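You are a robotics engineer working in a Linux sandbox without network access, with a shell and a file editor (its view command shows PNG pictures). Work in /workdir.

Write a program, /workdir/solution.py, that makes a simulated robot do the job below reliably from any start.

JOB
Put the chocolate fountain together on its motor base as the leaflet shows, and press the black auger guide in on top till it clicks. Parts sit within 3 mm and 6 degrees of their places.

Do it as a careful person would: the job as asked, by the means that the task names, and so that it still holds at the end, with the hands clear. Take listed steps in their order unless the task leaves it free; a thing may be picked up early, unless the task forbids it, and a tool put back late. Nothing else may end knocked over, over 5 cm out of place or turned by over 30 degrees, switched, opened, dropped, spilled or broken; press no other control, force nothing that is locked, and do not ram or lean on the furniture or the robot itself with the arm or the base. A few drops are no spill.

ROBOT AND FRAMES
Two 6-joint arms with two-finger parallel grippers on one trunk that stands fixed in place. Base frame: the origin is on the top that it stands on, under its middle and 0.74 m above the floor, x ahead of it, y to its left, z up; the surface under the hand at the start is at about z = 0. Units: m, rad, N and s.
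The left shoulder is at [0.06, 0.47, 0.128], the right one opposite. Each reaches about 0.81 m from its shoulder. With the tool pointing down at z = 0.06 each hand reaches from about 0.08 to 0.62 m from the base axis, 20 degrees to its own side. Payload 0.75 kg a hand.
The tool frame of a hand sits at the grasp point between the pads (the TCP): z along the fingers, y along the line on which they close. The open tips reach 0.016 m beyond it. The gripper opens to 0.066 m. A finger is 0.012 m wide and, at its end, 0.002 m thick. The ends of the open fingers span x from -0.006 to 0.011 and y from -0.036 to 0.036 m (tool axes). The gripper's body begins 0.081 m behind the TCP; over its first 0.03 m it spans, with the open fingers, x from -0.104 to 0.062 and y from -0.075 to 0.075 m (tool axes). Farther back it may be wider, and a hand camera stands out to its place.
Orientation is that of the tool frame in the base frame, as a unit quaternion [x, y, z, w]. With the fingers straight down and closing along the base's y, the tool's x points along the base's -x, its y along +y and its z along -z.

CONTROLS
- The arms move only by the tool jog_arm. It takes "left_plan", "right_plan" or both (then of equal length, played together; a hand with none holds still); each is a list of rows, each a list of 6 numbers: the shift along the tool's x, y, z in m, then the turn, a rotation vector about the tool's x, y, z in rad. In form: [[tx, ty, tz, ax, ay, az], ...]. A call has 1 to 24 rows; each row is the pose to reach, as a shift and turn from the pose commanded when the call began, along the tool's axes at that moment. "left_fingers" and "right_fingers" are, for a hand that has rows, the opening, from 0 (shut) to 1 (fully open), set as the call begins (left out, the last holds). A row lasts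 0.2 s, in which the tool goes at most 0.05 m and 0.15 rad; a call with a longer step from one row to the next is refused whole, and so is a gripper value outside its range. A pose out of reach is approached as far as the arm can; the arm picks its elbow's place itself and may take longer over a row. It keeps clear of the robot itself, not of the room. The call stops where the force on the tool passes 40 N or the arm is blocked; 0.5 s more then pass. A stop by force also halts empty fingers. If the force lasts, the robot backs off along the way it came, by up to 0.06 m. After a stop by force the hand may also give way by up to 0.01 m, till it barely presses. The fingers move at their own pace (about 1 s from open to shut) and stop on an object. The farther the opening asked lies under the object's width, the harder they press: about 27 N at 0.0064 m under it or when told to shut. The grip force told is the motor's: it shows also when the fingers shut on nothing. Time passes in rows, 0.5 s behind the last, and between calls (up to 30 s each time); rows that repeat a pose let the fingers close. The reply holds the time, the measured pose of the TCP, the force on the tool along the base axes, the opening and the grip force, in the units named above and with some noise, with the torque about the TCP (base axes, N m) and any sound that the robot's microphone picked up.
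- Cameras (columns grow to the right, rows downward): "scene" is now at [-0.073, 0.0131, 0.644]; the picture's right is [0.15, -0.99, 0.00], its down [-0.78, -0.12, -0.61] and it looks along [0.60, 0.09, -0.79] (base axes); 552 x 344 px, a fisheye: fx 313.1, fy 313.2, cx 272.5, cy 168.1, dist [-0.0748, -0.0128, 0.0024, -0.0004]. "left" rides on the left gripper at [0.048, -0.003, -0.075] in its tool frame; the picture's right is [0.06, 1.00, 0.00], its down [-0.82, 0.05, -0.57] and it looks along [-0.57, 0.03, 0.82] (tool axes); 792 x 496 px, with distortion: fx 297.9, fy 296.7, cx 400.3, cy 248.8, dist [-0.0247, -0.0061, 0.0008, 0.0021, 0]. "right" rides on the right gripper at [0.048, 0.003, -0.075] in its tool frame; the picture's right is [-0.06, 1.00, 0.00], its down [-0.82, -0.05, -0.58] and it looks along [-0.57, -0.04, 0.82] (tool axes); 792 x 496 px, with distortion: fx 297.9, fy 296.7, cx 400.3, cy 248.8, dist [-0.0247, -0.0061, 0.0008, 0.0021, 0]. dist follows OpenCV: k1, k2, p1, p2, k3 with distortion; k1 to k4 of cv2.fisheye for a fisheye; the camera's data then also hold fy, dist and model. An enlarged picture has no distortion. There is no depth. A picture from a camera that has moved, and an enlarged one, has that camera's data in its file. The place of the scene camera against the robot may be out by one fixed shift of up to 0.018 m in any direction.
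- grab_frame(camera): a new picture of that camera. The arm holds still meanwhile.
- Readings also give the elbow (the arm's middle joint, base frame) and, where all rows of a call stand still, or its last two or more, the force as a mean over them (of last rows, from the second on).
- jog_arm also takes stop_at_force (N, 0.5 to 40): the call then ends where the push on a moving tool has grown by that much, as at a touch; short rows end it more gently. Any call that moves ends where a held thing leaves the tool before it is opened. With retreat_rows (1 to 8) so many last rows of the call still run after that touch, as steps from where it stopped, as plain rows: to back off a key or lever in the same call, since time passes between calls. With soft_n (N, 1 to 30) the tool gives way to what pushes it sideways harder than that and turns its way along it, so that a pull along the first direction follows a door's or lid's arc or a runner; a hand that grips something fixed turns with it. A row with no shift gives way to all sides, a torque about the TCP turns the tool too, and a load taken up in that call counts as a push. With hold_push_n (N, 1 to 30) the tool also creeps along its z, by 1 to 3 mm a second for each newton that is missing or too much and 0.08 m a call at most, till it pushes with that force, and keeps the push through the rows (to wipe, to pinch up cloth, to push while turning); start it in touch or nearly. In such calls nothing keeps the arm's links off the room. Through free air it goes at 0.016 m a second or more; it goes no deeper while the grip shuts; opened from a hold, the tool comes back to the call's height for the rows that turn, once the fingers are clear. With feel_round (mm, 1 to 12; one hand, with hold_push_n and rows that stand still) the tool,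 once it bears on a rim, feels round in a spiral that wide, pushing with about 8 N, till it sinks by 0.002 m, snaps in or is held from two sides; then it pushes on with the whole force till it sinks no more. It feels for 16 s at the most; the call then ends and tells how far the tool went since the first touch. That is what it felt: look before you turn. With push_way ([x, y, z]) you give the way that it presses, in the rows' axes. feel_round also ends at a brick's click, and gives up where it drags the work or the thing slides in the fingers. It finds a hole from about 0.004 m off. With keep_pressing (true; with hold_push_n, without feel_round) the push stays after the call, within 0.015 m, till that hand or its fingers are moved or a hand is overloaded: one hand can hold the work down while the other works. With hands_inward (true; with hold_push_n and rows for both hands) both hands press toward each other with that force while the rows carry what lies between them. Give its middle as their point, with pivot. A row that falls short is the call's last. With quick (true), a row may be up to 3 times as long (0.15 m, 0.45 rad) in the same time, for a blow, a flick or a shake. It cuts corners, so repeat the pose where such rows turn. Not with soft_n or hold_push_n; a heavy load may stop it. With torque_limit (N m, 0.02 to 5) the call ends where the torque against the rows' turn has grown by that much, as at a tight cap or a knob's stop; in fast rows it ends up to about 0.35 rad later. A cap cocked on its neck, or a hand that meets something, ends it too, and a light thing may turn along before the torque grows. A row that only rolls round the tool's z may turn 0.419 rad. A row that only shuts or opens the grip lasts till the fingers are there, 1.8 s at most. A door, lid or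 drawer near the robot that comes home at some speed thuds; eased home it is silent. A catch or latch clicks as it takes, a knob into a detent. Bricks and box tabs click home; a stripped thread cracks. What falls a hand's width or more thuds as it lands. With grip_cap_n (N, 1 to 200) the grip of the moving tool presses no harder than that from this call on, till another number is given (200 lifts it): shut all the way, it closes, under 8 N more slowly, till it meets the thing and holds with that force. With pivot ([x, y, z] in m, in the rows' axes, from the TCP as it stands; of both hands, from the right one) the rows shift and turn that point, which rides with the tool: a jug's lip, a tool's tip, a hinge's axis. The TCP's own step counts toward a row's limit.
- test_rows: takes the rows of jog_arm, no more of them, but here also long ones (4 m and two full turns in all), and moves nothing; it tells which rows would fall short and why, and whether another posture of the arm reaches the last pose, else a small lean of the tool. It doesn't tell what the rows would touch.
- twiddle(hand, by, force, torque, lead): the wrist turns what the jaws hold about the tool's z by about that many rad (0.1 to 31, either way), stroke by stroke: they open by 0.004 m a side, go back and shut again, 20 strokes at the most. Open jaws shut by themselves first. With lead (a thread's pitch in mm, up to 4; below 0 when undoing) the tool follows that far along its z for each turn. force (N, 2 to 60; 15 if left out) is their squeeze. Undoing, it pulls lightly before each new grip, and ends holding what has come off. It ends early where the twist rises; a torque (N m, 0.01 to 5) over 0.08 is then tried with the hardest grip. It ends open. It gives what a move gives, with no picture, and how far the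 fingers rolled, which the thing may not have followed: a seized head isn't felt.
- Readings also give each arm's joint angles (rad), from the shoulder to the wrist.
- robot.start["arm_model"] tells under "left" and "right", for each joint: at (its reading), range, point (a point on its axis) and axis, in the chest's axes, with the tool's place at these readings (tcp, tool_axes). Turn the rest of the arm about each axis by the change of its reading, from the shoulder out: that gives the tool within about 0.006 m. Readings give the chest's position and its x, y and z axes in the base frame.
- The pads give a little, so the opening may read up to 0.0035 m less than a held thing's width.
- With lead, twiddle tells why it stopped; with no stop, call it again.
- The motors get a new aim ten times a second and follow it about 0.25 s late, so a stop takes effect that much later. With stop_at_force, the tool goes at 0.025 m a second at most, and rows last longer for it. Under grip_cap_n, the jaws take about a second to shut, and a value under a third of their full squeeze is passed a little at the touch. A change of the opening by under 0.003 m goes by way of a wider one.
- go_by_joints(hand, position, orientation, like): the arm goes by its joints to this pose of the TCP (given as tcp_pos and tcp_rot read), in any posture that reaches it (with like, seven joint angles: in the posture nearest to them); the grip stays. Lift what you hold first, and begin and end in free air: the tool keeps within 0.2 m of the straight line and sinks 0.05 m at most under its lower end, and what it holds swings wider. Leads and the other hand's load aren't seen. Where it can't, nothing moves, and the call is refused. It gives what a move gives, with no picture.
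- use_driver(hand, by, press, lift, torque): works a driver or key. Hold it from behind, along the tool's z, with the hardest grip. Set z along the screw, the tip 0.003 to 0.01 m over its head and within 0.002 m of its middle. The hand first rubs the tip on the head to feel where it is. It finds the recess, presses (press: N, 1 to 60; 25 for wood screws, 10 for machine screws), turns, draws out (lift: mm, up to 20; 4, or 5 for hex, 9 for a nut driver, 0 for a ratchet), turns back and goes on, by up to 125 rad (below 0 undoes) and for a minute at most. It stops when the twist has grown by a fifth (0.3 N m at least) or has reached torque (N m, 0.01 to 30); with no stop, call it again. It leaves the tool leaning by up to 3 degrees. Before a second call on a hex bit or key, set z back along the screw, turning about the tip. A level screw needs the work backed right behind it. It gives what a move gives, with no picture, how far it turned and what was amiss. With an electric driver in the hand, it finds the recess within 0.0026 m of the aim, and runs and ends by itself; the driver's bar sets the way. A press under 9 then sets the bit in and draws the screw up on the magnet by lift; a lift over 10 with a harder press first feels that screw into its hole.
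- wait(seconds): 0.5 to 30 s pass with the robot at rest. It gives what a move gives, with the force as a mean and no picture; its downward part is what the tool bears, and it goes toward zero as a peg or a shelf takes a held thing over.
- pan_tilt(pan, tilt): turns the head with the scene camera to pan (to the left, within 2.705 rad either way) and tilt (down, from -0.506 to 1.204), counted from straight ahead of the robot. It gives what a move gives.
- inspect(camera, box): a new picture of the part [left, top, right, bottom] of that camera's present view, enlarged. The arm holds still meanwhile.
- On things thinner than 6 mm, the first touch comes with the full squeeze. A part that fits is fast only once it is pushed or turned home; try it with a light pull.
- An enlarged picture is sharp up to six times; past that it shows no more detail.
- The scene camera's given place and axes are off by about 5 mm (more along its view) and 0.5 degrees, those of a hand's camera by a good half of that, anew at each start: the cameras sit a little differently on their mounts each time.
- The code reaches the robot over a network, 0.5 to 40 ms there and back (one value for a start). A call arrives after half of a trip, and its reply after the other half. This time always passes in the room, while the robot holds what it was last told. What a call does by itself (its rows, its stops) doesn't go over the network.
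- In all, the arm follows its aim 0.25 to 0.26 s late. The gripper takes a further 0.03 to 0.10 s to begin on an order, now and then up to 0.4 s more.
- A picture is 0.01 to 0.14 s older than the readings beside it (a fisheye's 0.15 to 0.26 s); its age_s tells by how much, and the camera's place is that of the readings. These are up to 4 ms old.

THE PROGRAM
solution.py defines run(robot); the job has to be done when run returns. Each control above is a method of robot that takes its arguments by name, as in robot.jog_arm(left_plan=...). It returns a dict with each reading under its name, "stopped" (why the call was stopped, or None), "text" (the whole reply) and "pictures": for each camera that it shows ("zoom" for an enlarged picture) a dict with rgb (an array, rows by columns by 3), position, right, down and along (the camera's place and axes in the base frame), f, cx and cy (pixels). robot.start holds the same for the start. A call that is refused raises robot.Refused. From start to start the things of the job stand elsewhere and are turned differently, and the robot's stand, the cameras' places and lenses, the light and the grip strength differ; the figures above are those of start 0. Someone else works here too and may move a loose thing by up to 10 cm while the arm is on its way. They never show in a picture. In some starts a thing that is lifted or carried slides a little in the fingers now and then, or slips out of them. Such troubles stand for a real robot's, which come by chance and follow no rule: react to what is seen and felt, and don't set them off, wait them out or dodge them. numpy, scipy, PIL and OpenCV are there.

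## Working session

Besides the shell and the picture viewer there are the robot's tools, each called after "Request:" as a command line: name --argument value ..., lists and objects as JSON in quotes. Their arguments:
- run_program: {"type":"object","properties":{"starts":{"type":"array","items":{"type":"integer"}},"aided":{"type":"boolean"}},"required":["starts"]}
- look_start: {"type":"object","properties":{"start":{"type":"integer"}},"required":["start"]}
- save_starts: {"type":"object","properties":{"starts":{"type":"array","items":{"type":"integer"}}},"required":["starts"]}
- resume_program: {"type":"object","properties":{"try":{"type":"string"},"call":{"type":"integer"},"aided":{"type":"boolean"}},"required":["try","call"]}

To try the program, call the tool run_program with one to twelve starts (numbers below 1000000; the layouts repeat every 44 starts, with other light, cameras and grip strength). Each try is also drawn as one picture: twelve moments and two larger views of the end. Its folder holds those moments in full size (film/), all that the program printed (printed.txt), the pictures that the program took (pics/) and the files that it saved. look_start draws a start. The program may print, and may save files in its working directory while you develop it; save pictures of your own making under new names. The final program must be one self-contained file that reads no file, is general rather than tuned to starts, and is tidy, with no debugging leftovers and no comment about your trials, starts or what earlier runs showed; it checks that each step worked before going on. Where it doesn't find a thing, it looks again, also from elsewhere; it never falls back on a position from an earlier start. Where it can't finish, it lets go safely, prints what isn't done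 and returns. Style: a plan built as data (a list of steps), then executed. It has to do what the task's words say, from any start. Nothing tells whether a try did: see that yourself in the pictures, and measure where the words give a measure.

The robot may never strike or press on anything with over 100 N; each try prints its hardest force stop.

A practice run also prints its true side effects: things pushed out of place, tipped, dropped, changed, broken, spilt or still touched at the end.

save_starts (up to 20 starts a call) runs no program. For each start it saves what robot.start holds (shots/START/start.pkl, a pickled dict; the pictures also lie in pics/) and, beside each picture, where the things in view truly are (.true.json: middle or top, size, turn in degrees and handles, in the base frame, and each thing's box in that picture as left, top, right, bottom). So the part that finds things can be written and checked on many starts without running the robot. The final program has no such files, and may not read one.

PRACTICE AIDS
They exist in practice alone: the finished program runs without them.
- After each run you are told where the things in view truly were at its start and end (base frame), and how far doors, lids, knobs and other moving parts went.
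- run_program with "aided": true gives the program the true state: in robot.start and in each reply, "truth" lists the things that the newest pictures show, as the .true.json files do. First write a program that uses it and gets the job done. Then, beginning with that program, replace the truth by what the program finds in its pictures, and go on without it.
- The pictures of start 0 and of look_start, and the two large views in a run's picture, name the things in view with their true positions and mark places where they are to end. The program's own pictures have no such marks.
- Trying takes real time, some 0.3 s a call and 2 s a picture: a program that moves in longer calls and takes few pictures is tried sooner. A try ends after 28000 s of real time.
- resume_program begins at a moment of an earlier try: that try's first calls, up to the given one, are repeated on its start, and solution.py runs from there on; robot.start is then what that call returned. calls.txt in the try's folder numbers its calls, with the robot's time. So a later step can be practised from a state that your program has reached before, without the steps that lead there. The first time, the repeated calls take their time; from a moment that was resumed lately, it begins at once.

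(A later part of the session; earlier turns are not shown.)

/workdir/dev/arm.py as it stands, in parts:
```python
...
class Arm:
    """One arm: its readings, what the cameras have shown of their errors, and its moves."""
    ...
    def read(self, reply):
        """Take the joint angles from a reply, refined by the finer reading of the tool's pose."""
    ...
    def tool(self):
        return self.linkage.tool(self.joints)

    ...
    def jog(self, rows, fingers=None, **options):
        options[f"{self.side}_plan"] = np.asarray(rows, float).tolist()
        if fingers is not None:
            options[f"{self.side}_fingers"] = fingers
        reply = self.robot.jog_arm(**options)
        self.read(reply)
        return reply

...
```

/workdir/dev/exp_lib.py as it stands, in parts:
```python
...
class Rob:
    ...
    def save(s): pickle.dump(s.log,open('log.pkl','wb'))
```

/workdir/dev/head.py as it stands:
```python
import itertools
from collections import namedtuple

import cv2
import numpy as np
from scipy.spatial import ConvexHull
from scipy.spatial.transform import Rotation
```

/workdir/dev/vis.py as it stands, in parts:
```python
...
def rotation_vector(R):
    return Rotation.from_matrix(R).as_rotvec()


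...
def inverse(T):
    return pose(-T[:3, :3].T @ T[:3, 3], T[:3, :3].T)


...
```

```bash
cd /workdir; cat $(ls -d runs/* | tail -1)/dbg.txt | cut -c1-210
```

```text
c1   follow left travel miss [0.9 -1.9 0.2 16.2 1.4] F [4.6 0.8 2.3] gap [66.0]
c2   follow right travel miss [0.6 -0.1 -1.1 -7.8 0.0] F [4.9 0.3 3.2] gap [66.0]
c4 #1 calibrate_hand Fingertips score 0.86 n72 moved [0.1 2.7 -5.9 -0.3 0.2] sd [0.1 0.1 0.2 1.8 2.0] 0.0s
c5 #2 calibrate_hand Fingertips score 0.84 n72 moved [2.4 0.3 -2.0 -0.4 0.3] sd [0.1 0.1 0.2 1.8 2.0] 0.0s
c13 #3 level_scene basin score 0.71 n635 moved [-0.2 -0.1 0.0 -0.2 2.8] sd [0.6 0.3 0.7 2.4 2.3] 0.0s
c14 #4 level_scene motor base score 0.82 n377 moved [1.2 0.2 -5.1 -1.9 10.9] sd [0.3 0.2 0.7 3.0 3.2] 0.0s
c15 #5 confirm large tier score 0.71 n339 moved [0.6 -0.2 -0.9 0.1 -2.7] sd [0.9 0.5 1.0 3.0 3.2] 0.0s
c16 #6 confirm medium tier score 0.82 n361 moved [0.7 -0.4 -1.2 0.6 -0.9] sd [0.7 0.2 0.9 2.8 3.1] 0.0s
c17 #7 confirm small tier score 0.88 n314 moved [0.4 -0.3 -2.0 1.2 0.2] sd [0.6 0.4 1.0 3.2 3.4] 0.0s
c18 #8 confirm auger stand score 0.82 n177 moved [0.1 0.3 -3.1 -0.7 0.2] sd [0.5 0.4 1.3 3.8 3.8] 0.0s
c19 #9 confirm crown score 0.83 n440 moved [-0.1 -0.1 -1.4 -0.6 -1.2] sd [0.2 0.2 0.9 3.6 3.6] 0.0s
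c20 #10 confirm column score 0.70 n679 moved [0.9 0.1 -3.2 0.6 -0.4] sd [0.6 0.1 0.9 1.2 2.2] 0.1s
c21 #11 confirm auger guide score 0.72 n162 moved [-0.6 0.0 0.4 -0.1 -0.8] sd [0.9 0.3 1.7 3.8 3.9] 0.0s
c22 #12 confirm auger score 0.78 n349 moved [-0.5 -0.3 -1.8 1.0 -3.0] sd [0.6 0.5 1.5 1.9 2.2] 0.2s
c22 ===== basin state_22 real 41s cpu 4s {'left': '[0 0 0 0 0 0]', 'right': '[0 0 0 0 0 0]'}
c23   follow left travel miss [0.9 -2.8 2.1 -2.9 -5.8] F [-3.9 -1.0 -4.2] gap [66.0]
c24   follow right travel miss [0.4 1.3 1.2 6.2 2.5] F [-3.0 -0.3 -1.5] gap [66.0]
c25 #13 follow_tower Stack score 0.78 n378 moved [-0.9 -0.2 -0.3 -0.5 0.9] sd [0.2 0.1 0.3 2.4 2.5] 0.1s
c25 moves basin 0.38 left [-0.59 0.06 1.93 0.00 1.01 -0.00] [-1.22 0.28 1.49 0.00 1.24 -0.00] [79.5 62.0]
c26   creep [0.4 -0.3 0.6] [0.1 0.1 0.2]
c27 #14 train_on_tower Stack score 0.64 n303 moved [-6.2 -31.5 -39.6 -75.0 24.8] sd [0.4 1.0 0.7 4.3 4.8] 0.2s
c28 #15 train_on_tower Stack score 0.64 n366 moved [0.1 -6.0 3.2 -6.8 -0.3] sd [0.2 0.6 0.4 2.7 3.1] 0.1s
c29   follow left travel miss [-1.8 1.8 -3.2 5.6 8.6] F [2.0 -0.5 2.4] gap [66.0]
c30   creep [-0.2 -0.0 -0.2] [0.1 0.2 0.3]
c31 #16 look_before_grip basin score 0.65 n425 moved [7.4 -3.1 2.6 -10.2 6.8] sd [0.1 0.1 0.2 5.6 5.7] 0.2s
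c32   follow left bring miss [-0.4 2.4 -0.3 -1.6 3.6] F [0.8 -0.7 2.4] gap [66.0]
c33   follow left trim miss [0.3 0.9 0.5 -1.4 -3.1] F [2.5 -1.8 -0.2] gap [66.0]
c34   follow left trim miss [0.5 -0.6 0.6 -3.0 -4.3] F [2.5 -2.2 -1.1] gap [66.0]
c35   follow left trim miss [-0.6 0.4 0.3 5.0 3.2] F [2.2 -2.1 -2.1] gap [66.0]
c36   follow left trim miss [1.4 -0.7 0.6 -2.3 -2.1] F [6.0 -2.6 -0.8] gap [66.0]
c37   follow left trim miss [1.3 -0.7 0.6 -0.3 -1.1] F [-3.8 1.6 0.4] gap [66.0]
c38   follow left trim miss [-0.3 0.1 1.0 -1.2 -1.6] F [-6.1 3.0 -0.6] gap [66.0]
c39   follow left trim miss [-0.8 0.2 -0.0 0.2 1.0] F [5.9 -3.4 -1.6] gap [66.0]
c39   trim 7 [-0.9 0.1 -0.0 -0.2 2.7] slack [2.7 8.7 6.3]
c40   creep [-0.1 -0.0 1.0] [0.2 0.3 0.5]
c41 #17 look_before_grip basin score 0.60 n440 moved [-0.4 0.1 -0.5 2.7 -0.7] sd [0.1 0.1 0.1 3.1 3.1] 0.1s
c42   follow left bring miss [1.2 -1.4 0.6 -5.1 -10.2] F [-2.0 0.2 1.5] gap [66.0]
c43   follow left trim miss [-0.3 -1.8 -0.1 -7.2 1.8] F [-5.5 5.2 -0.7] gap [66.0]
c44   follow left trim miss [-0.7 -0.1 -0.8 3.8 -0.4] F [-3.3 3.2 -0.5] gap [66.0]
c45   follow left trim miss [0.1 -0.2 0.4 2.6 1.0] F [1.3 -1.3 2.2] gap [66.0]
c45   trim 3 [0.0 -0.1 0.4 -4.9 -7.0] slack [3.4 9.1 5.2]
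c46   creep [-0.3 0.0 -0.4] [-0.0 0.1 0.1]
c47 #18 look_before_grip basin score 0.60 n437 moved [-0.1 0.2 0.1 1.0 -0.9] sd [0.1 0.1 0.1 3.0 3.0] 0.1s
c48   follow left bring miss [-3.1 3.7 -9.2 8.9 19.2] F [-3.2 1.7 19.9] gap [65.8]
c49   follow left trim miss [-3.3 3.6 -9.0 14.1 22.8] F [-8.9 2.8 29.4] gap [65.5]
c50   follow left trim miss [-3.3 3.5 -8.8 13.6 21.2] F [-10.5 3.8 35.7] gap [65.5]
c51 STOPPED jog_arm stopped in row 2 (left hand): the force on the tool passed its limit at 41 N (the readings are from after the stop); the commanded pose is now the measured one
c51   follow left trim miss [-3.1 3.6 -9.3 13.4 20.6] F [-2.4 0.9 4.5] gap [65.8]
c52   follow left trim miss [-3.1 3.5 -9.0 15.1 21.6] F [-2.9 -1.2 21.2] gap [65.8]
c53   follow left trim miss [-3.2 3.5 -8.9 14.1 21.6] F [-5.7 1.1 29.2] gap [65.5]
c54   follow left trim miss [-3.2 3.4 -8.7 13.3 20.5] F [-12.0 2.4 38.5] gap [65.5]
c55 STOPPED jog_arm stopped in row 2 (left hand): the force on the tool passed its limit at 40 N (the readings are from after the stop); the commanded pose is now the measured one
c55   follow left trim miss [-3.0 3.6 -9.2 12.9 20.6] F [-1.8 0.8 3.7] gap [65.8]
c55   trim 7 [-3.4 3.8 -9.2 4.2 22.2] slack [10.4 12.0 12.0]
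c57 #19 look_before_grip basin score 0.46 n439 moved [1.2 -0.8 -0.4 -2.1 0.8] sd [0.1 0.1 0.1 2.7 2.2] 0.1s
c58   follow left bring miss [-2.0 2.8 -9.7 12.9 17.0] F [-7.2 1.1 25.5] gap [65.5]
c59   follow left trim miss [-2.2 2.7 -9.6 14.6 21.0] F [-13.3 4.8 33.5] gap [65.5]
c60 STOPPED jog_arm stopped in row 2 (left hand): the force on the tool passed its limit at 43 N (the readings are from after the stop); the commanded pose is now the measured one
c60   follow left trim miss [-2.0 2.9 -10.0 13.4 20.5] F [-1.8 -0.1 3.9] gap [65.8]
c61   follow left trim miss [-2.1 2.8 -9.8 14.8 22.0] F [-7.0 0.6 20.2] gap [65.5]
c62   follow left trim miss [-2.1 2.7 -9.6 14.1 20.7] F [-11.0 1.6 31.7] gap [65.5]
c63 STOPPED jog_arm stopped in row 2 (left hand): the force on the tool passed its limit at 42 N (the readings are from after the stop); the commanded pose is now the measured one
c63   follow left trim miss [-2.2 2.9 -10.0 12.1 18.5] F [-0.2 -1.4 5.1] gap [65.8]
c64   follow left trim miss [-2.5 2.8 -9.6 15.5 22.9] F [-4.2 -0.9 23.6] gap [65.5]
c65   follow left trim miss [-2.6 2.7 -9.5 14.1 21.2] F [-11.9 3.8 31.8] gap [65.5]
c65   trim 7 [-3.0 3.0 -9.5 10.3 13.8] slack [12.0 12.0 12.0]
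c67 #20 look_before_grip basin score 0.45 n439 moved [-0.1 0.2 -0.3 0.3 0.1] sd [0.1 0.1 0.1 2.9 2.3] 0.1s
c68 STOPPED jog_arm stopped in row 2 (left hand): the force on the tool passed its limit at 45 N (the readings are from after the stop); the commanded pose is now the measured one
c68   follow left bring miss [-0.1 -1.2 -1.8 -3.8 -4.4] F [-0.5 1.5 -4.5] gap [66.0]
c68 Traceback (most recent call last):
  File "solution.py", line 1259, in run
    try: _run(robot)
         ~~~~^^^^^^^
  File "solution.py", line 1181, in run
    job.fit_part(step)
    ~~~~~~~~~~~~^^^^^^
  File "solution.py", line 1245, in fit_part
    DBG['step'] = step; _dump(self, step.part); return _fit_part(self, step)
                                                       ~~~~~~~~~^^^^^^^^^^^^
  File "solution.py", line 1161, in fit_part
    grip = self.pick(step, move)
  File "solution.py", line 1085, in pick
    arm.bring(grip, raised(cell.poses[name], height), 0.0006, 0.35)
    ~~~~~~~~~^^^^^^^^^^^^^^^^^^^^^^^^^^^^^^^^^^^^^^^^^^^^^^^^^^^^^^
  File "solution.py", line 663, in bring
    raise Trouble(f"the {self.side} arm was stopped: {stopped}")
<run_path>.Trouble: the left arm was stopped: stopped in row 2 (left hand): the force on the tool passed its limit at 45 N (the readings are from after the stop); the commanded pose is now the measured one

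c68 END real 124s
```

```bash
cd /workdir; cat > /tmp/x.py <<'E'
def run(robot):
    robot.start=pickle.load(open('/workdir/runs/012_start3/state_22.pkl','rb'))['start']
    a=Arm(robot,'left'); a.read(robot.wait(seconds=2)); L=a.nominal; cmd=a.q.copy(); q0=a.q.copy(); log=[]
    def go(d,hold=0):
        nonlocal cmd
        new=cmd+np.array(d,float)*1e-3; D=inverse(L.tool(cmd))@L.tool(new); cmd=new
        r=a.jog([np.r_[D[:3,3],rotation_vector(D[:3,:3])]]*(1+hold)); log.append(np.r_[r['time'],(cmd-q0)*1e3,(a.q-q0)*1e3])
    def wait(s):
        r=robot.wait(seconds=s); a.read(r); log.append(np.r_[r['time'],(cmd-q0)*1e3,(a.q-q0)*1e3])
    one=np.array([1,-1,-1,1,1,1.])
    go(one*25); wait(.5); wait(1); wait(4)
    for k in range(14): go(-2*one)
    wait(.5); wait(1); wait(4)
    for k in range(7): go(4*one)
    wait(.5); wait(1); wait(4)
    go(-25*one); wait(.5); wait(1); wait(4)
    go(22*one); wait(.5); wait(1); wait(4)
    for k in range(8): go(.5*one)
    np.save('id.npy',np.array(log))
E
cd dev; cat head.py vis.py shapes.py link.py arm.py /tmp/x.py | sed '1i import pickle' > ../solution.py
```

```text
(no output)
```

Request:
resume_program --try "012_start3" --call 31

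```text
start 3: the program ran to its end; ended at 85 s after 48 calls; force stops 0; side effects: none; picture: runs/013_start3/film.png
truly, at the start (base frame, m): fountain motor base middle [0.223, 0.036, 0.046], turned 176.0 degrees; fountain basin middle [0.383, 0.26, 0.021], turned -87.0 degrees; auger middle [0.164, 0.197, 0.083], turned -112.0 degrees; fountain column middle [0.381, 0.01, 0.074], turned -124.0 degrees; large tier middle [0.497, -0.316, 0.017], turned -11.0 degrees; medium tier middle [0.413, -0.122, 0.017], turned -94.0 degrees; small tier middle [0.272, -0.251, 0.017], turned 114.0 degrees; crown middle [0.041, -0.138, 0.011], turned 175.0 degrees; auger guide middle [0.269, -0.122, 0.017], turned -78.0 degrees; purple tea tin middle [0.345, -0.44, 0.03], turned -65.0 degrees; green tea tin middle [0.435, -0.44, 0.03], turned -92.0 degrees; auger stand middle [0.164, 0.197, 0.015], turned -112.0 degrees; red tea tin middle [0.345, -0.525, 0.03], turned -74.0 degrees; yellow tea tin middle [0.435, -0.525, 0.03], turned -101.0 degrees; leaflet middle [0.619, 0.01, 0.133], turned -90.0 degrees; tea scoop middle [0.245, -0.53, 0.009], turned -90.0 degrees
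truly, at the end (base frame, m): fountain motor base middle [0.223, 0.036, 0.046], turned 176.0 degrees; fountain basin middle [0.383, 0.26, 0.021], turned -87.0 degrees; auger middle [0.164, 0.197, 0.083], turned -112.0 degrees; fountain column middle [0.381, 0.01, 0.074], turned -124.0 degrees; large tier middle [0.497, -0.316, 0.017], turned -11.0 degrees; medium tier middle [0.413, -0.122, 0.017], turned -94.0 degrees; small tier middle [0.272, -0.251, 0.017], turned 114.0 degrees; crown middle [0.041, -0.138, 0.011], turned 175.0 degrees; auger guide middle [0.269, -0.122, 0.017], turned -78.0 degrees; auger stand middle [0.164, 0.197, 0.015], turned -112.0 degrees; purple tea tin middle [0.345, -0.44, 0.03], turned -65.0 degrees; green tea tin middle [0.435, -0.44, 0.03], turned -92.0 degrees; red tea tin middle [0.345, -0.525, 0.03], turned -74.0 degrees; leaflet middle [0.619, 0.01, 0.133], turned -90.0 degrees; tea scoop middle [0.245, -0.53, 0.009], turned -90.0 degrees; yellow tea tin middle [0.435, -0.525, 0.03], turned -101.0 degrees
```

```bash
cd /workdir; python3 -c "
import numpy as np,glob
A=np.load(sorted(glob.glob('runs/*/id.npy'))[-1])
for r in A: print('%5.1f cmd %5.1f | q'%(r[0],r[1]),' '.join('%6.1f'%x for x in r[7:]*[1,-1,-1,1,1,1]))
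"
```

```text
 28.0 cmd  25.0 | q   13.9    4.7   11.0   29.1   23.9   10.9
 29.0 cmd  25.0 | q   14.0    5.4   11.5   30.1   24.1   10.8
 30.5 cmd  25.0 | q   14.7    6.3   12.3   30.6   24.7   11.0
 35.0 cmd  25.0 | q   15.1    7.4   14.5   30.6   24.1   11.5
 35.7 cmd  23.0 | q   15.2    7.4   14.8   30.6   24.1   11.5
 36.5 cmd  21.0 | q   14.9    6.8   15.7   25.9   21.8   11.2
 37.3 cmd  19.0 | q   13.6    7.2   15.3   25.3   19.3    8.7
 38.0 cmd  17.0 | q   13.3    7.2   15.3   23.3   19.0    9.0
 38.7 cmd  15.0 | q   11.3    7.7   14.8   23.3   13.2    7.0
 39.4 cmd  13.0 | q    9.0    7.3   15.7   23.9   15.3    4.7
 40.1 cmd  11.0 | q    6.6    6.2   15.9   23.1   16.2    2.2
 40.8 cmd   9.0 | q    6.1    6.0   15.4   15.1   10.1    1.8
 41.5 cmd   7.0 | q    6.2    2.2   14.4    9.9   10.7    1.8
 42.3 cmd   5.0 | q    5.1    1.9   13.4    8.6    9.5    1.6
 43.0 cmd   3.0 | q    2.2    1.5    9.1    8.9    4.6    0.3
 43.7 cmd   1.0 | q   -2.8    1.8    2.3    8.6   -3.2   -5.9
 44.4 cmd  -1.0 | q   -2.5   -4.8    2.3    2.3   -3.4   -4.3
 45.1 cmd  -3.0 | q   -3.7   -5.6    2.7    2.2   -3.9   -4.9
 46.1 cmd  -3.0 | q   -4.7   -4.6   -0.0    2.0   -4.9   -5.4
 47.6 cmd  -3.0 | q   -5.3   -5.1   -0.3    2.3   -4.2   -5.7
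 52.1 cmd  -3.0 | q   -6.0   -5.2   -2.6    1.9   -5.4   -5.0
 52.9 cmd   1.0 | q   -5.9   -5.6   -2.9    0.8   -0.4   -5.6
 53.6 cmd   5.0 | q   -6.0   -5.9   -2.1    7.9    1.3   -5.5
 54.3 cmd   9.0 | q   -1.2   -5.5   -1.6    8.5    8.5   -2.6
 55.0 cmd  13.0 | q    4.6   -4.9    0.7    9.6    9.6    2.0
 55.7 cmd  17.0 | q    8.0   -5.2    7.5   26.3   15.5    4.0
 56.4 cmd  21.0 | q   11.1   -1.8   12.4   23.3   20.9    8.8
 57.1 cmd  25.0 | q   12.0    6.3   13.3   31.0   20.8    9.9
 58.1 cmd  25.0 | q   12.4    6.6   13.8   30.6   20.7   10.1
 59.6 cmd  25.0 | q   12.7    7.1   14.3   30.3   21.1   10.4
 64.1 cmd  25.0 | q   13.3    8.2   16.1   29.9   21.0   10.7
 64.9 cmd   0.0 | q   -3.0   -4.6   10.9    7.9    5.6   -3.6
 65.9 cmd   0.0 | q   -3.1   -5.5   10.8    7.3    5.4   -4.5
 67.4 cmd   0.0 | q   -3.1   -6.0    9.7    6.9    5.2   -4.7
 71.9 cmd   0.0 | q   -4.0   -6.5    7.9    6.8    4.0   -5.1
 72.6 cmd  22.0 | q   10.2    1.0    9.5   29.0   18.8   -0.6
 73.6 cmd  22.0 | q   10.4    1.3   10.5   29.3   18.9   -0.5
 75.1 cmd  22.0 | q   10.8    2.3   11.3   29.5   19.2   -0.4
 79.6 cmd  22.0 | q   11.5    4.0   14.1   29.2   20.9    0.0
 80.3 cmd  22.5 | q   11.5    4.6   13.7   29.6   19.9    0.2
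 81.0 cmd  23.0 | q   11.8    4.7   14.3   28.8   20.9    1.3
 81.7 cmd  23.5 | q   12.6    3.3   15.3   30.1   24.1    3.7
 82.5 cmd  24.0 | q   12.7    3.8   15.3   29.6   23.4    3.9
 83.2 cmd  24.5 | q   12.7    4.1   15.7   29.6   24.0    3.9
 83.9 cmd  25.0 | q   12.6    4.7   15.6   29.6   24.3    3.8
 84.6 cmd  25.5 | q   13.5    4.9   16.1   29.7   25.1    4.7
 85.3 cmd  26.0 | q   15.1    4.9   16.8   30.3   26.1   14.1
```

```bash
cd /workdir; ls; ls dev; cat build.sh; wc -l dev/*.py; cat dev/head.py dev/vis.py
```

```text
__pycache__
build.sh
dev
mont.py
pics
rng.py
runs
shots
solution.py
start0
v
allposes.pkl
arm.py
arm0.py
bundle.py
cell.py
e1.py
e2.py
e3.py
e4.py
exp_lib.py
feas.py
fits8.pkl
head.py
hook.py
job.py
lib.py
link.py
meas0.py
meas1.py
poses.pkl
room.py
shapes.py
tools.py
tune.py
vis.py
vis_old.py
#!/bin/bash
# ./build.sh final | ./build.sh ['RESUME="..."; STOP="..."']
cd /workdir/dev; cat head.py vis.py shapes.py link.py arm.py room.py cell.py job.py > ../solution.py
if [ "$1" != final ]; then echo -e "\nRESUME = STOP = None; KEEP = True; TRIMS = False\n$1" >> ../solution.py; cat hook.py >> ../solution.py; [ -n "$2" ] && cat $2 >> ../solution.py; fi; python3 -m py_compile ../solution.py
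   143 dev/arm.py
    81 dev/arm0.py
    44 dev/bundle.py
   209 dev/cell.py
    13 dev/e1.py
    26 dev/e2.py
    83 dev/e3.py
    67 dev/e4.py
    35 dev/exp_lib.py
    31 dev/feas.py
     8 dev/head.py
    78 dev/hook.py
   202 dev/job.py
     3 dev/lib.py
    84 dev/link.py
    35 dev/meas0.py
    18 dev/meas1.py
   106 dev/room.py
    40 dev/shapes.py
    17 dev/tools.py
    26 dev/tune.py
   389 dev/vis.py
   230 dev/vis_old.py
  1968 total
import itertools
from collections import namedtuple

import cv2
import numpy as np
from scipy.spatial import ConvexHull
from scipy.spatial.transform import Rotation

# ---------------------------------------------------------------- geometry

UP = np.array([0.0, 0.0, 1.0])


def unit(v):
    return v / np.maximum(np.linalg.norm(v, axis=-1, keepdims=True), 1e-12)


def turn(rotvec):
    return Rotation.from_rotvec(rotvec).as_matrix()


def turn_between(a, b):
    """Rotation vector of the shortest turn from direction a to direction b."""
    cross = np.cross(a, b)
    return unit(cross) * np.arctan2(np.linalg.norm(cross), a @ b)


def about(axis, angle):
    """Rotation matrices about the x, y or z axis (0, 1, 2), one for each angle."""
    R = np.zeros(np.shape(angle) + (3, 3))
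    i, j = (axis + 1) % 3, (axis + 2) % 3
    R[..., axis, axis] = 1
    R[..., i, i] = R[..., j, j] = np.cos(angle)
    R[..., j, i], R[..., i, j] = np.sin(angle), -np.sin(angle)
    return R


def rotation_vector(R):
    return Rotation.from_matrix(R).as_rotvec()


def wrapped(angle):
    return (angle + np.pi) % (2 * np.pi) - np.pi


def pose(position, rotation=np.eye(3)):
    out = np.zeros(np.shape(position)[:-1] + (4, 4))
    out[..., :3, 3], out[..., :3, :3], out[..., 3, 3] = position, rotation, 1
    return out


def inverse(T):
    return pose(-T[:3, :3].T @ T[:3, 3], T[:3, :3].T)


def apply(T, points):
    return np.asarray(points) @ T[:3, :3].T + T[:3, 3]


def grid(x, y, z, step):
    """Shifts that fill a box of these half sizes."""
    ticks = [np.arange(-(half // step), half // step + 0.5) * step for half in (x, y, z)]
    return np.stack(np.meshgrid(*ticks), -1).reshape(-1, 3)


def nudged(T, step):
    """T shifted by step[:3] and turned about its origin by step[3:], in the outer frame's axes."""
    return pose(T[:3, 3] + step[:3], turn(step[3:]) @ T[:3, :3])


def way_to(T, goal):
    """The step that brings T's origin and z axis onto those of the goal."""
    return np.r_[goal[:3, 3] - T[:3, 3], turn_between(T[:3, 2], goal[:3, 2])]


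# ---------------------------------------------------------------- shapes


class Shape:
    """A body of revolution, given in mm: its section, its sharp circles and its outlined walls."""

    spins = (0.0,)

    def __init__(self, section, circles, walls=()):
        self.section = np.array(section, float) / 1000
        self.circles = np.array(circles, float).reshape(-1, 2) / 1000
        self.walls = np.array(walls, float).reshape(-1, 4) / 1000
        self.radius, self.height = self.section.max(axis=0)
        self.hull = [(r, z) for r, z in self.section if (self.section >= (r, z)).all(axis=1).sum() == 1]

    def edges(self, eye, spacing):
        """Points and tangents of the lines that may show from eye, in the shape's frame."""
        points, tangents = [], []
        for r, z in self.circles:
            a = np.linspace(0, 2 * np.pi, int(np.clip(2 * np.pi * r / spacing, 16, 160)), endpoint=False)
            points.append(np.c_[r * np.cos(a), r * np.sin(a), np.full_like(a, z)])
            tangents.append(np.c_[-np.sin(a), np.cos(a), 0 * a])
        bearing, away = np.arctan2(eye[1], eye[0]), max(np.hypot(eye[0], eye[1]), 1e-6)
        for r0, z0, r1, z1 in self.walls:
            cosine = (r0 + (r1 - r0) * (eye[2] - z0) / (z1 - z0)) / away
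            if abs(cosine) < 1:
                count = int(np.clip(abs(z1 - z0) / spacing, 2, 40))
                t = (np.arange(count)[:, None] + 0.5) / count
                for a in bearing + np.arccos(cosine) * np.array([-1, 1]):
                    low, high = (np.array([r * np.cos(a), r * np.sin(a), z]) for r, z in ((r0, z0), (r1, z1)))
                    points.append(low + t * (high - low))
                    tangents.append(np.tile(unit(high - low), (count, 1)))
        return np.vstack(points), np.vstack(tangents)

    def hides(self, points, eye):
        """Which of the points, in the shape's frame, lie behind its surface as seen from eye."""
        ray = unit(eye - points)
        x, y, z = (points + 0.0012 * ray).T[:, :, None]
        dx, dy, dz = ray.T[:, :, None]
        (r0, z0), (r1, z1) = self.section[:-1].T, self.section[1:].T
        z1 = np.where(abs(z1 - z0) < 1e-6, z0 + 1e-6, z1)
        slope = (r1 - r0) / (z1 - z0)
        r, dr = r0 + slope * (z - z0), slope * dz
        a, b, c = dx * dx + dy * dy - dr * dr, x * dx + y * dy - r * dr, x * x + y * y - r * r
        disc = b * b - a * c
        hidden = np.zeros(len(points), bool)
        for sign in (-1, 1):
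            t = (-b + sign * np.sqrt(np.maximum(disc, 0))) / np.where(abs(a) < 1e-12, 1e-12, a)
            share = (z + t * dz - z0) / (z1 - z0)
            hidden |= ((disc > 0) & (t > 0) & (share >= 0) & (share <= 1)).any(axis=1)
        return hidden


class Screw(Shape):
    """A shaft with a right-handed flight, given in mm by its radius, ends, pitch and thickness."""

    spins = tuple(np.arange(16) * np.pi / 8)

    def __init__(self, section, circles, walls, flight):
        super().__init__(section, circles, walls)
        self.radius, self.low, self.high, self.pitch, self.thickness = np.array(flight) / 1000
        self.hull = [(self.radius, self.high), (0.005, self.height)]

    def edges(self, eye, spacing):
        rise = self.pitch / (2 * np.pi)
        a = np.arange(0, (self.high - self.low) / rise, np.clip(spacing / self.radius, 0.08, 0.4))
        rim = np.c_[self.radius * np.cos(a), self.radius * np.sin(a), self.low + rise * a]
        along = unit(np.c_[-rim[:, 1], rim[:, 0], np.full_like(a, rise)])
        points, tangents = super().edges(eye, spacing)
        half = UP * self.thickness / 2
        return np.vstack([points, rim + half, rim - half]), np.vstack([tangents, along, along])

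    def hides(self, points, eye):
        ray = unit(eye - points)
        level = np.maximum((ray[:, :2] ** 2).sum(1), 1e-6)
        middle = -(points[:, :2] * ray[:, :2]).sum(1) / level
        half = np.sqrt(np.maximum(middle ** 2 + (self.radius ** 2 - (points[:, :2] ** 2).sum(1)) / level, 0))
        t = np.linspace(np.maximum(middle - half, 0), np.maximum(middle + half, 0), 12, axis=1)
        x, y, z = np.moveaxis(points[:, None] + t[..., None] * ray[:, None], 2, 0)
        sheet = np.floor((z - self.low) / self.pitch - np.unwrap(np.arctan2(y, x)) / (2 * np.pi))
        crossed = (np.diff(sheet) != 0) & (z[:, 1:] > self.low) & (z[:, :-1] < self.high)
        return crossed.any(axis=1) | super().hides(points, eye)


class Stack:
    """Several shapes, each at its pose in one frame, taken as one body."""

    def __init__(self, members):
        self.members = members
        self.height = max(T[2, 3] + shape.height for shape, T in members)
        self.radius = max(shape.radius for shape, _ in members)

    def edges(self, eye, spacing):
        found = [(T, *shape.edges(apply(inverse(T), eye), spacing)) for shape, T in self.members]
        return np.vstack([apply(T, p) for T, p, _ in found]), np.vstack([t @ T[:3, :3].T for T, _, t in found])

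    def hides(self, points, eye):
        return hidden_by(self.members, points, eye)


class Fingertips:
    """The outline of the open fingers' ends as the hand's own camera sees it, in the tool frame."""

    height = 0.0
    lines = np.array([[(-1.3, 33, 15), (-10, 35, -14)], [(-2.2, 33, 15.1), (8.3, 33, 15.1)],
                      [(8.2, 35, 15), (15.7, 43, -14)]]) / 1000

    def edges(self, eye, spacing):
        lines = np.vstack([self.lines, self.lines * (1, -1, 1)])
        ways = lines[:, 1:] - lines[:, :1]
        points = lines[:, :1] + np.linspace(0.12, 0.88, 12)[:, None] * ways
        return points.reshape(-1, 3), np.repeat(unit(ways[:, 0]), 12, axis=0)

    def hides(self, points, eye):
        return np.zeros(len(points), bool)


class Balls:
    """A body made of balls (x, y, z, radius) that may stand in a camera's way."""

    def __init__(self, balls):
        self.balls = balls

    def hides(self, points, eye):
        centres, radii = self.balls[:, :3] - eye, self.balls[:, 3]
        depth = unit(points - eye) @ centres.T
        distance = np.linalg.norm(centres, axis=1)
        in_front = (depth > 0) & (depth < np.linalg.norm(points - eye, axis=1)[:, None])
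        return (in_front & (distance ** 2 - depth ** 2 < radii ** 2) & (distance > 2 * radii)).any(axis=1)


def hidden_by(bodies, points, eye):
    """Which points are hidden from eye by any of the (shape, pose) pairs."""
    hidden = np.zeros(len(points), bool)
    for shape, T in bodies:
        back = inverse(T)
        hidden[~hidden] = shape.hides(apply(back, points[~hidden]), apply(back, eye))
    return hidden


# ---------------------------------------------------------------- pictures


def camera_pose(picture):
    axes = Rotation.from_matrix(np.array([picture[k] for k in ("right", "down", "along")]).T)
    return pose(picture["position"], axes.as_matrix())


def joined(pictures, f):
    """One picture of focal length f made of enlarged pictures from one camera."""
    corners = [(np.array([(0, 0), p["rgb"].shape[1::-1]]) - (p["cx"], p["cy"])) * f / p["f"] for p in pictures]
    low, high = np.vstack(corners).min(0), np.vstack(corners).max(0)
    size = tuple(int(n) for n in high - low)
    total, weight = np.zeros(size[::-1] + (3,), np.float32), np.full(size[::-1], 1e-6, np.float32)
    for picture, (corner, _) in zip(pictures, corners):
        rgb, scale = picture["rgb"].astype(np.float32), f / picture["f"]
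        warp = np.c_[np.eye(2) * scale, corner - low]
        fade = np.outer(np.hanning(rgb.shape[0]), np.hanning(rgb.shape[1])).astype(np.float32) + 1e-3
        share = cv2.warpAffine(fade, warp, size)
        total += cv2.warpAffine(cv2.GaussianBlur(rgb, (0, 0), 0.4 / scale), warp, size) * share[..., None]
        weight += share
    return dict(pictures[0], rgb=total / weight[..., None], f=f, cx=-low[0], cy=-low[1])


class View:
    """An enlarged picture with its camera's pose and its edges."""

    def __init__(self, picture, camera):
        self.rgb = rgb = picture["rgb"]
        self.f, self.cx, self.cy = picture["f"], picture["cx"], picture["cy"]
        self.camera = camera
        self.height, self.width = rgb.shape[:2]
        tone = cv2.GaussianBlur(np.log(rgb.astype(np.float32) + 30), (0, 0), 0.8)
        gx, gy = (cv2.Sobel(tone, cv2.CV_32F, *order, scale=0.125) for order in ((1, 0), (0, 1)))
        self.tensor = np.dstack([(gx * gx).mean(2), (gy * gy).mean(2), (gx * gy).mean(2)])
        self.noise = max(2.5 * float(np.sqrt(np.median(self.tensor[rgb.any(axis=2), :2].sum(1)))), 0.006)
        self.fields = {}

    def project(self, points):
        local = (points - self.camera[:3, 3]) @ self.camera[:3, :3]
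        return local[..., :2] / np.maximum(local[..., 2:], 1e-3) * self.f + (self.cx, self.cy)

    def inside(self, pixels, margin=3):
        return ((pixels >= margin) & (pixels <= (self.width - 1 - margin, self.height - 1 - margin))).all(-1)

    def pixel_size(self, point):
        return max((point - self.camera[:3, 3]) @ self.camera[:3, 2], 0.02) / self.f

    def strength(self, gradient):
        return gradient ** 2 / (gradient ** 2 + self.noise ** 2)

    def field(self, blur):
        """The thinned edges as doubled-angle vectors, spread over blur pixels."""
        blur = round(float(blur) * 2) / 2
        if 0 not in self.fields:
            xx, yy, xy = np.moveaxis(self.tensor, 2, 0)
            size = np.sqrt(np.hypot(xx - yy, 2 * xy))
            angle = np.arctan2(2 * xy, xx - yy)
            u, v = np.meshgrid(np.arange(self.width, dtype=np.float32), np.arange(self.height, dtype=np.float32))
            du, dv = np.cos(angle / 2), np.sin(angle / 2)
            ridge = ((size >= cv2.remap(size, u + du, v + dv, cv2.INTER_LINEAR))
                     & (size > cv2.remap(size, u - du, v - dv, cv2.INTER_LINEAR)))
            self.fields[0] = np.dstack([np.cos(angle), np.sin(angle)]) * (ridge * self.strength(size))[..., None]
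        if blur not in self.fields:
            spread = cv2.GaussianBlur(self.fields[0], (0, 0), blur) * np.float32(2.5 * blur)
            self.fields[blur] = spread / np.maximum(1, np.linalg.norm(spread, axis=2, keepdims=True))
        return self.fields[blur]

    def crossings(self, pixels, normals, reach):
        """Along each normal: the offsets of edges that run the same way, and their strengths."""
        steps = np.arange(-np.ceil(reach) - 1, np.ceil(reach) + 1.1, 0.5)
        at = (pixels[:, None] + steps[:, None] * normals[:, None]).astype(np.float32)
        xx, yy, xy = np.moveaxis(cv2.remap(self.tensor, at[..., 0], at[..., 1], cv2.INTER_CUBIC), 2, 0)
        nx, ny = normals.T[:, :, None]
        square = np.maximum(xx * nx * nx + yy * ny * ny + 2 * xy * nx * ny, 0)
        size, agree = np.sqrt(square), np.clip(square / np.maximum(xx + yy, 1e-12), 0, 1)
        before, here, after = size[:, :-2], size[:, 1:-1], size[:, 2:]
        shift = 0.25 * (after - before) / np.maximum(2 * here - before - after, 1e-9)
        peak = (here > before) & (here >= after)
        return steps[1:-1] + shift * peak, peak * self.strength(here) * agree[:, 1:-1] ** 6


def outline(view, shape, T, others=(), spacing=5):
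    """World points and picture normals of the shape's edges that show in the view."""
    eye = view.camera[:3, 3]
    own_eye = apply(inverse(T), eye)
    points, tangents = shape.edges(own_eye, spacing * view.pixel_size(apply(T, UP * shape.height / 2)))
    keep = ~shape.hides(points, own_eye)
    points, tangents = apply(T, points[keep]), tangents[keep] @ T[:3, :3].T
    keep = view.inside(view.project(points)) & ~hidden_by(others, points, eye)
    points, tangents = points[keep], tangents[keep]
    along = unit(view.project(points + 1e-4 * tangents) - view.project(points))
    return points, np.c_[-along[:, 1], along[:, 0]]


def match(view, points, normals, shifts, blur):
    """Mean agreement of the picture's edges with an outline, for each shift of it."""
    field = view.field(max(1.0, blur))
    doubled = np.c_[normals[:, 0] ** 2 - normals[:, 1] ** 2, 2 * normals[:, 0] * normals[:, 1]].astype(np.float32)
    own = ((points - view.camera[:3, 3]) @ view.camera[:3, :3]).astype(np.float32)
    moves = (shifts @ view.camera[:3, :3]).astype(np.float32)
    scores = []
    for block in np.array_split(moves, len(moves) // 4000 + 1):
        x, y, z = (block[:, k, None] + own[:, k] for k in range(3))
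        z = np.float32(view.f) / np.maximum(z, np.float32(0.01))
        found = cv2.remap(field, x * z + np.float32(view.cx), y * z + np.float32(view.cy), cv2.INTER_LINEAR)
        scores.append(found.reshape(len(block), -1) @ doubled.ravel())
    return np.concatenate(scores) / len(points)


Fit = namedtuple("Fit", "pose score spread count")


def refine(views, shape, T, sigma, others=(), reach=0.002, prior=None):
    """Fit the shape's pose to the edges of the views. sigma: how far it may lie from the prior pose."""
    prior = T if prior is None else prior
    stiffness = np.diag(1 / np.asarray(sigma, float) ** 2)
    normal, score, count = stiffness, 0.0, 0
    for width in (1.0, 0.45, 0.2):
        sets = []
        for view in views:
            points, normals = outline(view, shape, T, others)
            if len(points) < 6:
                continue
            pixels = view.project(points)
            arms = points - T[:3, 3]
            ways = [np.broadcast_to(e, arms.shape) for e in np.eye(3)] + [np.cross(e, arms) for e in np.eye(3)]
            slopes = np.array([((view.project(points + 1e-5 * w) - pixels) * normals).sum(1) for w in ways]).T * 1e5
            span = max(width * reach / view.pixel_size(points.mean(0)), 2.0)
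            sets.append((slopes, span, *view.crossings(pixels, normals, 1.3 * span)))
        if not sets:
            return Fit(T, 0.0, np.linalg.inv(stiffness), 0)
        off = np.r_[prior[:3, 3] - T[:3, 3], rotation_vector(prior[:3, :3] @ T[:3, :3].T)]
        step = np.zeros(6)
        for tight in (0.55, 0.55, 0.45, 0.45, 0.35, 0.35):
            normal, pull, score, count = stiffness.copy(), stiffness @ off, 0.0, 0
            for slopes, span, offsets, strengths in sets:
                scale = max(tight * span, 0.8)
                miss = offsets - (slopes @ step)[:, None]
                belief = strengths * np.exp(-0.5 * (miss / scale) ** 2)
                total = belief.sum(1) + 1e-9
                weight = total / (total + 0.3) / (3 * scale) ** 2
                normal += slopes.T @ (slopes * weight[:, None])
                pull += slopes.T @ (weight * (belief * offsets).sum(1) / total)
                score += (strengths * np.exp(-0.5 * (miss / 1.2) ** 2)).max(1).sum()
                count += len(slopes)
            step = np.linalg.solve(normal, pull)
        T = nudged(T, step)
    return Fit(T, score / count, np.linalg.inv(normal), count)


def peaks(views, shape, T, shifts, step, others, count):
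    """The shifts of T at which the shape's outline agrees best with the views, as (score, pose)."""
    scores = np.zeros(len(shifts))
    for view in views:
        size = view.pixel_size(apply(T, UP * shape.height / 2))
        points, normals = outline(view, shape, T, others, max(7, step / size))
        if len(points) >= 6:
            some = np.linspace(0, len(points) - 1, min(len(points), 130)).astype(int)
            scores += match(view, points[some], normals[some], shifts, 0.55 * step / size)
    found = []
    for _ in range(count):
        best = scores.argmax()
        found.append((scores[best], pose(T[:3, 3] + shifts[best], T[:3, :3])))
        scores[np.linalg.norm(shifts - shifts[best], axis=1) < 2.5 * step] = -1
    return found


def best_fit(views, shape, candidates, sigma, others, reach, count):
    """Refine the most promising (score, pose) candidates and keep the best of them."""
    starts = [T for _, T in sorted(candidates, key=lambda candidate: -candidate[0])[:count]]
    fits = [refine(views, shape, T, sigma, others, reach) for T in starts]
    best = int(np.argmax([fit.score for fit in fits]))
    return refine(views, shape, fits[best].pose, sigma, others, 0.001, starts[best])


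def seek(views, shape, starts, half, sigma, others=()):
    """The best fit of the shape within a box of these half sizes around any of the starting poses."""
    step = max(max(half) / 9, 0.0007)
    shifts = grid(*half, step)
    candidates = [peak for T in starts for peak in peaks(views, shape, T, shifts, step, others, 2)]
    return best_fit(views, shape, candidates, sigma, others, step + 0.001, 2 + len(starts) // 3)
```

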